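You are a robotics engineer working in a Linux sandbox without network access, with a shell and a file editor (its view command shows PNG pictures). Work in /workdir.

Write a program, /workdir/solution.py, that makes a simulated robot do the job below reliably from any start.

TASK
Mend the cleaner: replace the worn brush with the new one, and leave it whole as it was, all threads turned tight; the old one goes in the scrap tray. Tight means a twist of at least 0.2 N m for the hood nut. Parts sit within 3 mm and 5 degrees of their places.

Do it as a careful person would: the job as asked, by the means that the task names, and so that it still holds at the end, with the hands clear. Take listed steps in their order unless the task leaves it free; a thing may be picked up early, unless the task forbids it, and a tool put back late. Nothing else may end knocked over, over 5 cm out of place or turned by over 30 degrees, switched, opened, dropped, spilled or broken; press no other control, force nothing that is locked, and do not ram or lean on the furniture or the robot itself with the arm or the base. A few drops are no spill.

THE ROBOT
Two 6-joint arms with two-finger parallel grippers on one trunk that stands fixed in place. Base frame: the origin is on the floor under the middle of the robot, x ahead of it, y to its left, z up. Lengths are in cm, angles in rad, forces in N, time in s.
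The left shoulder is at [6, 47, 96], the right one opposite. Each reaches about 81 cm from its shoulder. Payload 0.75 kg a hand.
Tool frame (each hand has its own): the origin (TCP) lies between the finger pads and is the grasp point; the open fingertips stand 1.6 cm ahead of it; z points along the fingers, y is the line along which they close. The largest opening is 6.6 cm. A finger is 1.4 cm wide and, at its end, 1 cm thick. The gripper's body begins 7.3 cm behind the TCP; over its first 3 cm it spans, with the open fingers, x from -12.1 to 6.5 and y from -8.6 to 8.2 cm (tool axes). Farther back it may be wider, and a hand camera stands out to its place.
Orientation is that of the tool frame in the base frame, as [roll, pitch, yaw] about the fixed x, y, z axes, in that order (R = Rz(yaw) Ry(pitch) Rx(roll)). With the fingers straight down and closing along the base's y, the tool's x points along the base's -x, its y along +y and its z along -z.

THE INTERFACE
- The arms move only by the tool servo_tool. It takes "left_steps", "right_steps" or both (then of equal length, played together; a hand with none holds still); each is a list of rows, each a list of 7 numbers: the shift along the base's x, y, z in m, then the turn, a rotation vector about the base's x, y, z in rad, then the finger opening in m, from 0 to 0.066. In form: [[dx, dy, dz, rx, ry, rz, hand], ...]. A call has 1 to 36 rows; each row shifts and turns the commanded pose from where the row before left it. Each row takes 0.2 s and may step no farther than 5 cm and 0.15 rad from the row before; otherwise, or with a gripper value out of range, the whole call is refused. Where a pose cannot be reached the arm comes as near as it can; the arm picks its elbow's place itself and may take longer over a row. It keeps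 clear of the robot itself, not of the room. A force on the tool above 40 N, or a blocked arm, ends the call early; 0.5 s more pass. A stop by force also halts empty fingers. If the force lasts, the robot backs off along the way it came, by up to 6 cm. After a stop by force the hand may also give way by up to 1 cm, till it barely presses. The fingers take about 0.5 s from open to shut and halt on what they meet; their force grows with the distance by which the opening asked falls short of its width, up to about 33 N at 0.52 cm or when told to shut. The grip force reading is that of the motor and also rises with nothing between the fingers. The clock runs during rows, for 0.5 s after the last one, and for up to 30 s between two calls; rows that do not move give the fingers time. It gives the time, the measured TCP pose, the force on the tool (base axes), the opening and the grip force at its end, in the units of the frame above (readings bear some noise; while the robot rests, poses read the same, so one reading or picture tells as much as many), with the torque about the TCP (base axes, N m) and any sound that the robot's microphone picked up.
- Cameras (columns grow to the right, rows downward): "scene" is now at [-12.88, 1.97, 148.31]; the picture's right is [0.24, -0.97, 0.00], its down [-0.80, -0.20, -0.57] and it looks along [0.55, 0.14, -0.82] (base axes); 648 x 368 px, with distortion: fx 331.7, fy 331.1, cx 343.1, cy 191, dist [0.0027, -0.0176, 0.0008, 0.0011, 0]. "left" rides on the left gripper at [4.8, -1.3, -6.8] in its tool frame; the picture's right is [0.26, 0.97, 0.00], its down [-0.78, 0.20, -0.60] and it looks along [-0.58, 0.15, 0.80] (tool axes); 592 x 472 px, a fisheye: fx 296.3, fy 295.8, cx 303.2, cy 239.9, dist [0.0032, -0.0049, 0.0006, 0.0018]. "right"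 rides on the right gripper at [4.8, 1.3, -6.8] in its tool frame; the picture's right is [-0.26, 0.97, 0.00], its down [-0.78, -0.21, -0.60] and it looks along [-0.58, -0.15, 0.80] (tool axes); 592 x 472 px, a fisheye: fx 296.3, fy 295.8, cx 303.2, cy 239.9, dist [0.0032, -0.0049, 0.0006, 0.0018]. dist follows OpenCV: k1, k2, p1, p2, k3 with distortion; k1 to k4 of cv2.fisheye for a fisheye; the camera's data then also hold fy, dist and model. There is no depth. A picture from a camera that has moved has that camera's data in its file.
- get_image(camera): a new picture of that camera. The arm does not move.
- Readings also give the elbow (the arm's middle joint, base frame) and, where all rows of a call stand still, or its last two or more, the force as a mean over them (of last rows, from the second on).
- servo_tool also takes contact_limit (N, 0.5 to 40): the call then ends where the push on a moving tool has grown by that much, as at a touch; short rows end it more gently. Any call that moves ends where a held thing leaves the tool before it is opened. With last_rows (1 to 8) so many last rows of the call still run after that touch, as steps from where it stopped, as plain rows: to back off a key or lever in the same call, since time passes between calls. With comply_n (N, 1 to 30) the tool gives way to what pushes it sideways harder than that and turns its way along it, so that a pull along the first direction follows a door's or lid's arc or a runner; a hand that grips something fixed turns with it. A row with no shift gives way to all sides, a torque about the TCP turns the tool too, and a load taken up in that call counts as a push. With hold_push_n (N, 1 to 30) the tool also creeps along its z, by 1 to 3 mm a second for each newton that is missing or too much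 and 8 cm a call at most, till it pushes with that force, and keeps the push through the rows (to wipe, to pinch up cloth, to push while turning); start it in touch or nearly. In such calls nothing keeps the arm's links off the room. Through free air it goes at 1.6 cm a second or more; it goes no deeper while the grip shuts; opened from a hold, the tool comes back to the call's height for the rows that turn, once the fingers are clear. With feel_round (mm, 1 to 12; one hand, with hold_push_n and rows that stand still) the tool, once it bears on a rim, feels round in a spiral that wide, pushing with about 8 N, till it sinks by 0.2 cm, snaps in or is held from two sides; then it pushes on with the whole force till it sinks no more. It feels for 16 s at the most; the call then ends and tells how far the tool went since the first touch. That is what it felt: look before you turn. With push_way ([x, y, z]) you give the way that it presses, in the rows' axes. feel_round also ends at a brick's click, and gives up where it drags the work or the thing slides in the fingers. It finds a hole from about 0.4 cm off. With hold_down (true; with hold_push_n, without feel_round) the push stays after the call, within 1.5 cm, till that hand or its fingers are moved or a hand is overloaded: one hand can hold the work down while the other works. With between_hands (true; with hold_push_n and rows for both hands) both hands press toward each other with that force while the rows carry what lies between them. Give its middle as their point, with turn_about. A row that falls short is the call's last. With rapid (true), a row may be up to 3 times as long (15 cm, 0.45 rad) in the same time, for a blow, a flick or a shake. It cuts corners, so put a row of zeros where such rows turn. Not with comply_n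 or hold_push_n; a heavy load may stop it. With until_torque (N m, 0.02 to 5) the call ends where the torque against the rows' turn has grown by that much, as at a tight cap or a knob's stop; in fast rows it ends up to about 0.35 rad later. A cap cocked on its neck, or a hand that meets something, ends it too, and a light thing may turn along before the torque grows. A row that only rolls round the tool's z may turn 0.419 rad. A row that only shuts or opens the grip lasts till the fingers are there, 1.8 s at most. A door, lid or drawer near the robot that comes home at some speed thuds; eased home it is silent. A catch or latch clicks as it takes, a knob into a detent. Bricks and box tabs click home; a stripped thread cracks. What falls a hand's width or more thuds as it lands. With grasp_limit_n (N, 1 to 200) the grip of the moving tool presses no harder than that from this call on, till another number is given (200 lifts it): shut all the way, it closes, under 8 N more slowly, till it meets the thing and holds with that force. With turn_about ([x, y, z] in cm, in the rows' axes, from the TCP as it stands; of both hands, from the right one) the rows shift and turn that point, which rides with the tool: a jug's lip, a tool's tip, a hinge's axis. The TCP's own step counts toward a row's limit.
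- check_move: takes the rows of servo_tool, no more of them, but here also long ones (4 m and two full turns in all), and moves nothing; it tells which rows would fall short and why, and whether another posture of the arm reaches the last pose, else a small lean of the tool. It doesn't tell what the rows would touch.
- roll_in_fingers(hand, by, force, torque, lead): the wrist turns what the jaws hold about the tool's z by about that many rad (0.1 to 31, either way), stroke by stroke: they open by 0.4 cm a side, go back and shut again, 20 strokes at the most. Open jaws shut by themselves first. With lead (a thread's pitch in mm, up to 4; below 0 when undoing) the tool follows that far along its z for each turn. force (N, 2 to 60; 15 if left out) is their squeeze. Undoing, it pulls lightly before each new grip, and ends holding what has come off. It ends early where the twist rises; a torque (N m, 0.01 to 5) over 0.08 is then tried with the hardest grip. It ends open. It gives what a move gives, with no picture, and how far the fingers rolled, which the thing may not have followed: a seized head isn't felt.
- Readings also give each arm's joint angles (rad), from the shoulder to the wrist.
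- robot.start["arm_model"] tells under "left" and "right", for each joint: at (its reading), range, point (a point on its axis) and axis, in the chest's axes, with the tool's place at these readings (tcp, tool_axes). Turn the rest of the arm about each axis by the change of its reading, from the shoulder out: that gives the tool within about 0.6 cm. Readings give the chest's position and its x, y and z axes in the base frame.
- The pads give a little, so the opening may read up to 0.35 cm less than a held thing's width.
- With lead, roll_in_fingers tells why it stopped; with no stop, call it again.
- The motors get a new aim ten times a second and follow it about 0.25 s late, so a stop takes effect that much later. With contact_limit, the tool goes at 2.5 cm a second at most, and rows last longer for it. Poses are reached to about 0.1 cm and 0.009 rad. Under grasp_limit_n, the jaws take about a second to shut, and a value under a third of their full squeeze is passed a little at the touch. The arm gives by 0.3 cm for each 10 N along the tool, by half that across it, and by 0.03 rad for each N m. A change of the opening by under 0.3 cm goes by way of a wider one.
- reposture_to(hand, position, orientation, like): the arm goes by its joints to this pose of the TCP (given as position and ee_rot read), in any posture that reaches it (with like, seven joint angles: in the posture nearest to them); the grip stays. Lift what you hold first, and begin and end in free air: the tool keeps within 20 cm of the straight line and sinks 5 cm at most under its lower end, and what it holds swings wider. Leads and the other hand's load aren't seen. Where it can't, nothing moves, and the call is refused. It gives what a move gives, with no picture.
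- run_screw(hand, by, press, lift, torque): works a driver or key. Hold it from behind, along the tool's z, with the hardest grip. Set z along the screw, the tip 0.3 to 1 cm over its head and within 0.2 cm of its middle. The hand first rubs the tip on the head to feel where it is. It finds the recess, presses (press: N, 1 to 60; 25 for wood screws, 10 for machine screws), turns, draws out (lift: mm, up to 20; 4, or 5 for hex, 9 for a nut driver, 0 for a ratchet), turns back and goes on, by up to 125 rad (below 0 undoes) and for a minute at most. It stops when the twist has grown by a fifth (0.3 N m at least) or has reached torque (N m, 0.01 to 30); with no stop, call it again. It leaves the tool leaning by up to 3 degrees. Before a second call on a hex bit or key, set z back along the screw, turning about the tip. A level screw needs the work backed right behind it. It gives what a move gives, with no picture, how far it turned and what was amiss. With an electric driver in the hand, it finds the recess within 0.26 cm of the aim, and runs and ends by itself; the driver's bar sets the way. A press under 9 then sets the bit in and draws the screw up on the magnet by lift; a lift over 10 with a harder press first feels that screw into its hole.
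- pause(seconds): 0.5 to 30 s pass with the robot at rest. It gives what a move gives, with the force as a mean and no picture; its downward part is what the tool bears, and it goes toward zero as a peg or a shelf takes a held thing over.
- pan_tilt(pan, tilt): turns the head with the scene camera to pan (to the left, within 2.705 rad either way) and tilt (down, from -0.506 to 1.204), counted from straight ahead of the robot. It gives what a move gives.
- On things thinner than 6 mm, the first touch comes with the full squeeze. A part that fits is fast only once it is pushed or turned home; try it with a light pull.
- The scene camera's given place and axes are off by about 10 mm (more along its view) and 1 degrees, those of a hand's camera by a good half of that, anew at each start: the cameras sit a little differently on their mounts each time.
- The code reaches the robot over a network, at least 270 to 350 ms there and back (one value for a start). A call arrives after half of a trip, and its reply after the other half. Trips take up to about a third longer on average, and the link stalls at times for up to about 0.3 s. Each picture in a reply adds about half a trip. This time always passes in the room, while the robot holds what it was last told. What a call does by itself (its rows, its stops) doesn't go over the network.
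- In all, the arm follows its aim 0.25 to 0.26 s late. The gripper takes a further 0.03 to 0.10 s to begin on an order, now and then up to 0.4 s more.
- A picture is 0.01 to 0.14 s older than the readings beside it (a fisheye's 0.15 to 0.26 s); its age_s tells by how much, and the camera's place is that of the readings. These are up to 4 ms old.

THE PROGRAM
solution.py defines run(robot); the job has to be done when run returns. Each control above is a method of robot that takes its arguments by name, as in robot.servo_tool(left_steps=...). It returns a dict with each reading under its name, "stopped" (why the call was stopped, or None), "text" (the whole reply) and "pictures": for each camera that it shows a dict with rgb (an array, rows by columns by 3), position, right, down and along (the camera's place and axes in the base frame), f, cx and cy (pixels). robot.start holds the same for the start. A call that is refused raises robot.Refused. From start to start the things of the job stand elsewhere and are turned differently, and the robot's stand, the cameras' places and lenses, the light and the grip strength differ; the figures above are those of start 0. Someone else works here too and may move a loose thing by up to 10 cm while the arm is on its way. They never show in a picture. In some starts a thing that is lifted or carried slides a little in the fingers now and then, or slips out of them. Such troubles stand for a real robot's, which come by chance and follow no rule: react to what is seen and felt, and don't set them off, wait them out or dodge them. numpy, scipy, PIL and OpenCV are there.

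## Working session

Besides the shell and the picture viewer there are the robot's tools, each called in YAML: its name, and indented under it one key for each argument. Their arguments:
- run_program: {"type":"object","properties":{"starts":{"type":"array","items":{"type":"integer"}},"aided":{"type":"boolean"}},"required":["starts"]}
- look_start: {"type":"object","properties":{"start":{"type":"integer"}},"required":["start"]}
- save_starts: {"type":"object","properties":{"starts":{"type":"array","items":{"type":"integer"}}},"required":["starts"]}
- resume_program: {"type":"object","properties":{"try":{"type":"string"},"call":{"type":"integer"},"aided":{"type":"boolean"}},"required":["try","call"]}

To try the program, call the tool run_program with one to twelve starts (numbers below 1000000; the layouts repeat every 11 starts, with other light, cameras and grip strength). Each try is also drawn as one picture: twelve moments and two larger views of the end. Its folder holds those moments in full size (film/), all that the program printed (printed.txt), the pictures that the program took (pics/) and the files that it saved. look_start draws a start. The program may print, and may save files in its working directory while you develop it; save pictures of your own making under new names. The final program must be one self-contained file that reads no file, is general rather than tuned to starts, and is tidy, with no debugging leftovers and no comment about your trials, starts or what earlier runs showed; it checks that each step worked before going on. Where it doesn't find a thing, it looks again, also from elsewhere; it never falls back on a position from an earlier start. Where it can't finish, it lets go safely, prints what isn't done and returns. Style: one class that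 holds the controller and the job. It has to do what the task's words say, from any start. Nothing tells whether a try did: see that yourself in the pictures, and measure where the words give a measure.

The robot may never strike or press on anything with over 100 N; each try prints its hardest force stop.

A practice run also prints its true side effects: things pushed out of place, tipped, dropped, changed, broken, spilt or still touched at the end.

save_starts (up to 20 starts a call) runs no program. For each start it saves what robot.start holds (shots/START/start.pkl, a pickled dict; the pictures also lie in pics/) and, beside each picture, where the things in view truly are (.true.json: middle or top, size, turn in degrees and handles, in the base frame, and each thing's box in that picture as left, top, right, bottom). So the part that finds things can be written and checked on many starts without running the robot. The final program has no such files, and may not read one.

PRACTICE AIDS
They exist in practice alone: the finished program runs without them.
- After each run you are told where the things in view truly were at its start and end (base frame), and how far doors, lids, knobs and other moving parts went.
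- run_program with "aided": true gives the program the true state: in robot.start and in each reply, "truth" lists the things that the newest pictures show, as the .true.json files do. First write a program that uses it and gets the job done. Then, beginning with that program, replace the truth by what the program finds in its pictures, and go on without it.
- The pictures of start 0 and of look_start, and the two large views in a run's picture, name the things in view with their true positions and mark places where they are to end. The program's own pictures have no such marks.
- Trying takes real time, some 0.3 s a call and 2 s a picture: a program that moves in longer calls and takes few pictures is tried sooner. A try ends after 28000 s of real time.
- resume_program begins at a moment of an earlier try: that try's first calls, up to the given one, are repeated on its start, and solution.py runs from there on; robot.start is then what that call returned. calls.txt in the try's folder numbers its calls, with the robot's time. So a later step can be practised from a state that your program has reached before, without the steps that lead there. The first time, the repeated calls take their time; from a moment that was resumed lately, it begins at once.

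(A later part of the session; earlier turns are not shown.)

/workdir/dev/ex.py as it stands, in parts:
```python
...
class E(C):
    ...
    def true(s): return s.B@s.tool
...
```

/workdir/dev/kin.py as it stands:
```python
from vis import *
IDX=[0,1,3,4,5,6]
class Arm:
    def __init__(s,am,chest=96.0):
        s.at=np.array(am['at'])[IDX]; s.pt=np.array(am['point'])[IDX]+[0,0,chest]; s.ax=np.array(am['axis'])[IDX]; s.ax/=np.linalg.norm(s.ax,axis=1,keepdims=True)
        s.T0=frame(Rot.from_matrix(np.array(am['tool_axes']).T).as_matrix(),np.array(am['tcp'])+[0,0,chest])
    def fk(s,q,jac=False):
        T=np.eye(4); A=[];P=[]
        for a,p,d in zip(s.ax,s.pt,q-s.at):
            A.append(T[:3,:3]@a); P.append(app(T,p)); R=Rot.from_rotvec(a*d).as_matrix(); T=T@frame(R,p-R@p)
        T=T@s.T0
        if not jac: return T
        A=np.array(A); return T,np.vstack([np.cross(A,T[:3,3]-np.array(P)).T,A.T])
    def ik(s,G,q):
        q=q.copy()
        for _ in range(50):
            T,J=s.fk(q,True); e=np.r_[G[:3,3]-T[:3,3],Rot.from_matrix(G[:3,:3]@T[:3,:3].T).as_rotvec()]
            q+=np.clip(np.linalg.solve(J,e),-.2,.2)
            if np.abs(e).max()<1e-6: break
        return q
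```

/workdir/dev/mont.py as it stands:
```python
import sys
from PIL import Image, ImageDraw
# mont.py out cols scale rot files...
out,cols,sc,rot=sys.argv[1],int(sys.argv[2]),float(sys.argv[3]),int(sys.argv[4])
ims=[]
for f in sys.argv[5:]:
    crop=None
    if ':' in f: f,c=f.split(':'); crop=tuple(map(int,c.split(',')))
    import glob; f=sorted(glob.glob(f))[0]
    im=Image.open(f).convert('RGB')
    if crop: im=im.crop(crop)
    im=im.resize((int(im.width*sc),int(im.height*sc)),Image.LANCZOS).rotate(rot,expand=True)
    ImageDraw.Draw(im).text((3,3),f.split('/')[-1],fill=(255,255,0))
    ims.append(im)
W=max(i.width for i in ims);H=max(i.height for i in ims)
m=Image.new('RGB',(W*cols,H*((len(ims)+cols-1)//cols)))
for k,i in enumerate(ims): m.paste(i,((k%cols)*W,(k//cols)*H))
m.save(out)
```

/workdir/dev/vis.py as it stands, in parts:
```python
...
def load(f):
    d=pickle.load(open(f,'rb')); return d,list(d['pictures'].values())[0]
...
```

View /workdir/start0/pics/000_scene.png

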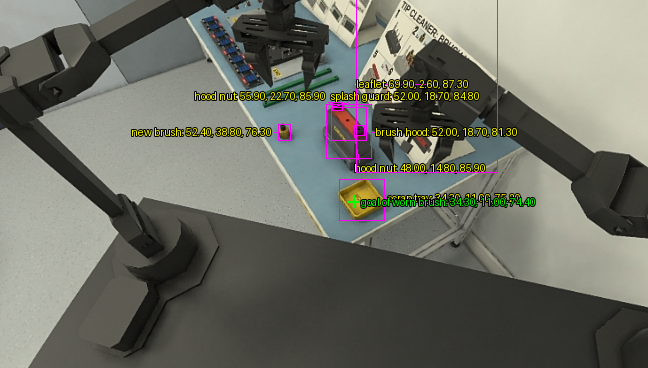

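```bash
cd /workdir && cat dev/ex.py dev/ctl.py; sed -n 80,200p dev/vis.py; cat shots/0/pics/000_scene.true.json 2>/dev/null || ls shots/0 shots/0/pics
```

```text
from ctl import *
import fitcleaner as fc
ET=expm(np.array([.42,0,0,0,np.radians(-.4),0]))
G1=np.array([6.7,1.6,0.49,5.6,1.27,0.34,7.28,2.58,12.6,10.42])
class E(C):
    def __init__(s,robot,start=0,centre=(52,18.7)):
        super().__init__(robot); s.Xg=true_mount(start); s.X=ET@s.Xg
        s.W=frame(Rot.from_euler('z',45,degrees=True).as_matrix(),[*centre,74]); s.B=inv(s.W)
        c=frame(p=[52,18.7,90]); s.B=inv(s.W)@c@expm(np.r_[0.314,-0.085,0.173,np.radians([0.103,0.271,-0.623])])@inv(c)
    @property
    def true(s): return s.B@s.tool
    def loc(s):
        p=s.snap('loc'); T,q=fc.fit(p,feat(p['rgb']),inv(s.true@s.X),s.Xg,G1,[10,6,4,3,2,2]); s.B=inv(T)@inv(s.X)@inv(s.tool); s.say('loc',q,s.true[:3,3],s.true[:3,2])
    def go(s,p,yaw=0,**k):
        r=s.move(inv(s.B)@frame(down(np.radians(yaw)),p),**k); s.say('go',np.array(p),'->',s.true[:3,3],s.last['stopped'],'F',s.last['left_force']); return r
    def txt(s,tag): s.say(tag,'|',' ; '.join(l for l in s.last['text'].split('\n') if not l.startswith(('right','chest','head','left_elbow','left_joint','left joints'))),'true',s.true[:3,3])
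    def tr(s,*names): s.say([(t['name'],t.get('centre'),t['yaw'],t.get('tilt'),t['size']) for t in s.truth if any(n in t['name'] for n in names)])
    def roll(s,a,rise=0,step=.145,**k):
        n=int(np.ceil(abs(a)/step)); A=s.aim
        return s.send([A@frame(Rot.from_euler('z',-a*(i+1)/n).as_matrix(),[0,0,-rise*(i+1)/n]) for i in range(n)],**k)
from kin import *
BAND=np.array([2.5,10,4,4.5,4.5,2.5])*1e-3
GIVE=np.array([10,7,5.5,55,18,100])*1e-3
def down(yaw): return Rot.from_euler('xyz',[np.pi,0,np.pi+yaw]).as_matrix()
def diff(A,B): return np.r_[B[:3,3]-A[:3,3],Rot.from_matrix(B[:3,:3]@A[:3,:3].T).as_rotvec()]
def shift(A,d): return frame(Rot.from_rotvec(d[3:]).as_matrix()@A[:3,:3],A[:3,3]+d[:3])
SH=np.array([6,47,96.])
def reach(G,R=59.4):
    G=G.copy()
    for _ in range(200):
        w=G[:3,3]-19.97*G[:3,2]-SH; over=np.linalg.norm(w)-R
        if over<0.005: break
        ax=np.cross(G[:3,2],w); ax/=np.linalg.norm(ax); G=shift(G,np.r_[0,0,0,ax*min(over/20,.05)])
    return G
class C:
    def __init__(s,robot):
        s.r=robot; s.last=robot.start; s.n=0; s.log=open('log.txt','w'); s.gap=6.6
        s.A=Arm(robot.start['arm_model']['left']) if 'arm_model' in robot.start else Arm(pickle.load(open('/workdir/dev/am.pkl','rb')))
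        s.resync()
    def say(s,*a): print(*a,file=s.log,flush=True)
    @property
    def q(s): return np.array(s.last['left_joint angles'])[IDX]
    @property
    def tool(s): return s.A.fk(s.q)
    def tau(s):
        T,J=s.A.fk(s.q,True); a=J[3:].T; w=T[:3,3]-19.97*T[:3,2]
        Jw=J[:3].T+np.cross(a,w-T[:3,3])
        return np.r_[Jw[:3]@s.last.get('left_mean force',s.last['left_force'])/100,a[3:]@s.last['left_moment']]
    def resync(s):
        s.aim=s.A.fk(s.q-GIVE*(s.tau()-[0,.6,0,0,0,0])*[.5,1,1,.7,1,.3]); s.moves=0
    def send(s,poses,**k):
        rows=[]
        for P in poses:
            d=diff(s.aim,P); rows.append([*map(float,d[:3]/100),*map(float,d[3:]),s.gap/100]); s.aim=P
        for i in range(0,len(rows),36):
            s.last=s.r.servo_tool(left_steps=rows[i:i+36],**k)
            if s.last['stopped']: s.resync(); return False
        return True
    def move(s,G,step=2.5,hold=2,**k):
        G=reach(G); T=s.tool; d=diff(T,G); n=int(max(1,np.ceil(np.linalg.norm(d[:3])/step),np.ceil(np.linalg.norm(d[3:])/.11)))
        qs=[s.q]
        for i in range(n): qs.append(s.A.ik(reach(shift(T,d*(i+1)/n),59.7),qs[-1]))
        qs=np.array(qs); way=np.clip(np.diff(qs,axis=0)*n/(0.15*BAND),-1,1)
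        P=[s.A.fk(qs[0]+BAND*way[0])]+[s.A.fk(q+BAND*w) for q,w in zip(qs[1:],way)]
        ok=s.send(P+[P[-1]]*hold+[G],**k)
        if ok:
            s.moves+=1; s.aim=shift(G,diff(G,s.tool)*max(.3,1/s.moves))
        return ok
    def grip(s,gap,n=1,**k):
        s.gap=gap; return s.send([s.aim]*n,**k)
    def park(s):
        p=np.array(s.last['right_position']); d=(np.array([25,-25,108])-p)/100/10
        s.last=s.r.servo_tool(right_steps=[[*map(float,d),0,0,0,.066]]*10)
    def snap(s,tag='',**extra):
        r=s.r.get_image(camera='left'); s.n+=1
        d=dict(r); d.update(tag=tag,tool=s.tool,q=s.q,gap=s.gap,readgap=s.last['left_finger_gap'],**extra)
        pickle.dump(d,open(f'snap{s.n:03d}_{tag}.pkl','wb')); cv2.imwrite(f'snap{s.n:03d}_{tag}.png',r['pictures']['left']['rgb'][...,::-1])
        s.truth=r.get('truth'); return r['pictures']['left']
    if crop: im=im[int(crop[1]*sc):int(crop[3]*sc),int(crop[0]*sc):int(crop[2]*sc)]
    return im
def load(f):
    d=pickle.load(open(f,'rb')); return d,list(d['pictures'].values())[0]
def mount(s):
    d=pickle.load(open(f'/workdir/shots/{s}/start.pkl','rb')); return inv(tool_pose(d))@cam_pose(d['pictures']['left'])
def finger_hulls(gap):
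    out=[]
    for s in(-1,1):
        a=np.array([[.5,0,1.62],[-.5,0,1.62],[.5,.2,1.62],[-.5,.2,1.62],[-2.8,.6,-4.6],[1.8,.6,-4.6],[1.8,3,-4.6],[-2.8,3,-4.6]])
        b=np.array([[x,y,z] for x,z in[(0,-1.6),(1.8,-1.6),(3.0,-2.4),(3.6,-3.6),(3.6,-7.5),(-2.8,-7.5),(-2.8,-4.6)] for y in(.35,3.2)])
        for V in(a,b): out.append(hull((V+[0,gap/2,0])*[1,s,1]))
    return out
def true_mount(s):
    g,xs,X0=pickle.load(open('/workdir/dev/finger.pkl','rb')); x=xs[s]
    return frame(Rot.from_rotvec(x[3:6]).as_matrix()@X0[:3,:3],X0[:3,3]+x[:3])
X0=expm(np.array([4.75,-1.22,-6.71,-0.544,-0.419,1.264]))
{"time_s": 0.0, "things": [{"name": "new brush", "centre": [52.4, 38.8, 76.3], "size": [3.0, 3.0, 4.6], "yaw": 24.0, "tilt": 0, "foot_top_z": [74.0, 78.6], "box": [278, 124, 290, 140]}, {"name": "brush hood", "centre": [52.0, 18.7, 81.3], "size": [14.6, 5.2, 6.1], "yaw": -135.0, "tilt": 0, "foot_top_z": [78.3, 84.4], "box": [326, 104, 371, 158]}, {"name": "splash guard", "centre": [52.0, 18.7, 84.8], "size": [13.4, 3.2, 0.8], "yaw": -135.0, "tilt": 0, "foot_top_z": [84.4, 85.2], "box": [331, 107, 366, 140]}, {"name": "hood nut", "centre": [55.9, 22.7, 85.9], "size": [2.5, 2.5, 1.4], "yaw": -135.0, "tilt": 0, "foot_top_z": [85.2, 86.6], "box": [332, 102, 342, 110]}, {"name": "hood nut", "centre": [48.0, 14.8, 85.9], "size": [2.5, 2.5, 1.4], "yaw": -135.0, "tilt": 0, "foot_top_z": [85.2, 86.6], "box": [354, 125, 364, 135]}, {"name": "scrap", "top": [34.3, 11.0, 74.4], "size": [8.4, 8.4], "yaw": -135.0}, {"name": "scrap tray", "centre": [34.3, 11.0, 75.2], "size": [9.0, 9.0, 2.5], "yaw": -135.0, "tilt": 0, "foot_top_z": [74.0, 76.5], "box": [339, 179, 384, 220]}, {"name": "leaflet", "centre": [69.9, 2.6, 87.3], "size": [42.0, 19.3, 26.5], "yaw": -142.0, "tilt": 0, "foot_top_z": [74.0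, 100.5], "box": [356, -3, 497, 172]}]}
```

```bash
cd /workdir && python3 dev/mont.py /tmp/m.png 3 0.75 0 shots/{1,2,3,4,5,6,7,8,9,10}/pics/000_scene.png; ls runs/014_start0 runs/014_start0/* | head -60
```

```text
runs/014_start0/calls.txt
runs/014_start0/film.png
runs/014_start0/log.txt
runs/014_start0/printed.txt
runs/014_start0/snap001_bridgeat.pkl
runs/014_start0/snap001_bridgeat.png
runs/014_start0/snap002_bridgegrip.pkl
runs/014_start0/snap002_bridgegrip.png
runs/014_start0/snap003_bridgelift.pkl
runs/014_start0/snap003_bridgelift.png
runs/014_start0/snap004_bridgelift.pkl
runs/014_start0/snap004_bridgelift.png
runs/014_start0/snap005_bridgelift.pkl
runs/014_start0/snap005_bridgelift.png
runs/014_start0/snap006_bridgelift.pkl
runs/014_start0/snap006_bridgelift.png
runs/014_start0/snap007_bridgeheld.pkl
runs/014_start0/snap007_bridgeheld.png
runs/014_start0/snap008_bridgedown.pkl
runs/014_start0/snap008_bridgedown.png
runs/014_start0/snap009_bare.pkl
runs/014_start0/snap009_bare.png
runs/014_start0/snap010_bare.pkl
runs/014_start0/snap010_bare.png
runs/014_start0/snap011_bare.pkl
runs/014_start0/snap011_bare.png
runs/014_start0/snap012_bare.pkl
runs/014_start0/snap012_bare.png
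runs/014_start0/snap013_bare.pkl
runs/014_start0/snap013_bare.png
runs/014_start0/snap014_bare.pkl
runs/014_start0/snap014_bare.png
runs/014_start0/snap015_bare.pkl
runs/014_start0/snap015_bare.png
runs/014_start0/snap016_wornat.pkl
runs/014_start0/snap016_wornat.png
runs/014_start0/snap017_worngrip.pkl
runs/014_start0/snap017_worngrip.png
runs/014_start0/snap018_wornlift.pkl
runs/014_start0/snap018_wornlift.png
runs/014_start0/snap019_wornlift.pkl
runs/014_start0/snap019_wornlift.png
runs/014_start0/snap020_wornlift.pkl
runs/014_start0/snap020_wornlift.png
runs/014_start0/snap021_wornlift.pkl
runs/014_start0/snap021_wornlift.png
runs/014_start0/snap022_wornlift.pkl
runs/014_start0/snap022_wornlift.png
runs/014_start0/snap023_tray.pkl
runs/014_start0/snap023_tray.png
runs/014_start0/snap024_bare.pkl
runs/014_start0/snap024_bare.png
runs/014_start0/snap025_bare.pkl
runs/014_start0/snap025_bare.png
runs/014_start0/snap026_bare.pkl
runs/014_start0/snap026_bare.png
runs/014_start0/snap027_bare.pkl
runs/014_start0/snap027_bare.png
runs/014_start0/snap028_bare.pkl
runs/014_start0/snap028_bare.png
```

View /tmp/m.png

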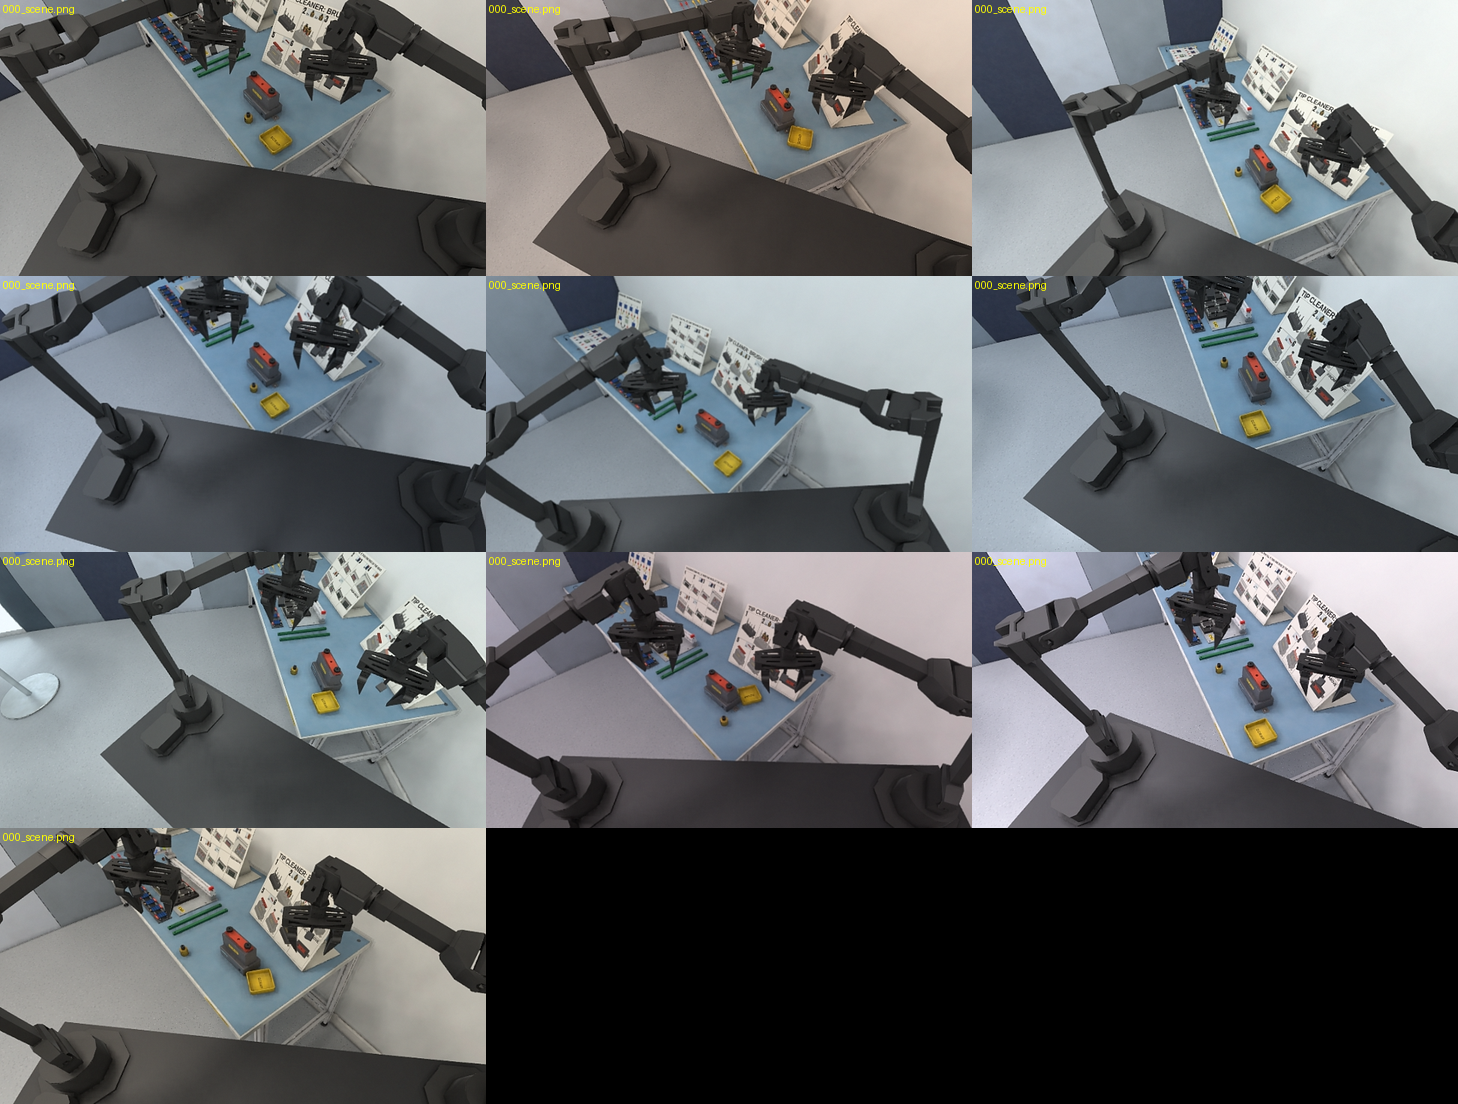

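```bash
cd /workdir && cat > /tmp/col.py <<'E'
import sys; sys.path.insert(0,'/workdir/dev')
from geo import *
import pickle,json
np.set_printoptions(precision=2,suppress=True,linewidth=200)
for s in range(11):
    d=pickle.load(open(f'shots/{s}/start.pkl','rb')); p=d['pictures']['scene']
    T={t['name']:t for t in json.load(open(f'shots/{s}/pics/000_scene.true.json'))['things']}
    L=np.log(p['rgb'].astype(float)+8); out=[]
    def box(n):
        b=T[n]['box']; return L[b[1]:b[3],b[0]:b[2]].reshape(-1,3)
    g=box('splash guard'); k=g[:,0]-g[:,1]; g=np.median(g[k>np.percentile(k,88)],0)
    t=box('scrap tray'); k=t[:,1]-t[:,2]; t=np.median(t[k>np.percentile(k,60)],0)
    b=box('new brush'); k=b[:,1]-b[:,2]; br=np.median(b[k>np.percentile(k,75)],0); 
    bb=box('brush hood'); k=bb[:,2]-bb[:,0]; be=np.median(bb[k>np.percentile(k,80)],0)
    fl=np.median(L[150:170,5:40].reshape(-1,3),0)
    print(s,*[f'{n} {np.array([v[0]-v[1],v[1]-v[2],v[1]])}' for n,v in(('guard',g),('tray',t),('brush',br),('bench',be),('floor',fl))])
print({k:(v if np.size(v)<8 else '...') for k,v in p.items()})
E
python3 /tmp/col.py; python3 dev/mont.py /tmp/m.png 3 0.8 0 runs/014_start0/snap0{07,09,12,16,18,23}*.png
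```

```text
0 guard [0.88 0.35 4.41] tray [0.19 1.23 4.94] brush [0.15 0.88 4.45] bench [-0.19 -0.03  4.99] floor [-0.01  0.07  5.15]
1 guard [0.88 0.29 4.33] tray [0.22 1.26 4.79] brush [0.13 0.81 4.38] bench [-0.19 -0.08  4.91] floor [-0.01  0.01  5.02]
2 guard [0.97 0.32 4.32] tray [0.29 1.42 4.82] brush [0.28 0.91 4.52] bench [-0.1  -0.06  4.85] floor [0.06 0.03 5.04]
3 guard [0.85 0.26 4.55] tray [0.17 1.28 5.04] brush [0.13 0.71 4.64] bench [-0.21 -0.11  5.14] floor [-0.08 -0.06  4.94]
4 guard [0.8  0.2  4.41] tray [0.12 1.01 4.96] brush [0.1  0.67 4.43] bench [-0.26 -0.17  5.01] floor [-0.08 -0.08  5.11]
5 guard [0.8  0.22 4.41] tray [0.12 1.05 5.02] brush [0.14 0.62 4.47] bench [-0.25 -0.14  5.  ] floor [-0.08 -0.08  5.09]
6 guard [0.81 0.21 4.45] tray [0.13 1.06 4.93] brush [0.04 0.66 4.49] bench [-0.26 -0.17  4.96] floor [-0.09 -0.08  5.04]
7 guard [0.83 0.27 4.49] tray [0.14 1.2  5.07] brush [0.1  0.72 4.57] bench [-0.22 -0.11  5.09] floor [-0.08 -0.04  5.33]
8 guard [0.92 0.21 4.3 ] tray [0.25 1.18 4.74] brush [0.24 0.71 4.37] bench [-0.16 -0.15  4.88] floor [0.04 0.   3.78]
9 guard [0.89 0.21 4.51] tray [0.21 1.05 5.06] brush [0.16 0.7  4.57] bench [-0.16 -0.16  5.11] floor [ 0.01 -0.07  5.21]
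10 guard [0.9  0.31 4.41] tray [0.22 1.31 4.9 ] brush [0.17 0.82 4.48] bench [-0.18 -0.07  4.98] floor [0.01 0.02 5.08]
{'position': array([-12.05,   1.02, 149.1 ]), 'right': array([ 0.12, -0.99,  0.  ]), 'down': array([-0.76, -0.09, -0.65]), 'along': array([ 0.64,  0.08, -0.76]), 'f': 331.3, 'cx': 343.1, 'cy': 191.0, 'fy': 330.8, 'dist': array([ 0.  , -0.02,  0.  ,  0.  ,  0.  ]), 'model': 'radial', 'age_s': 0.05, 'rgb': '...'}
```

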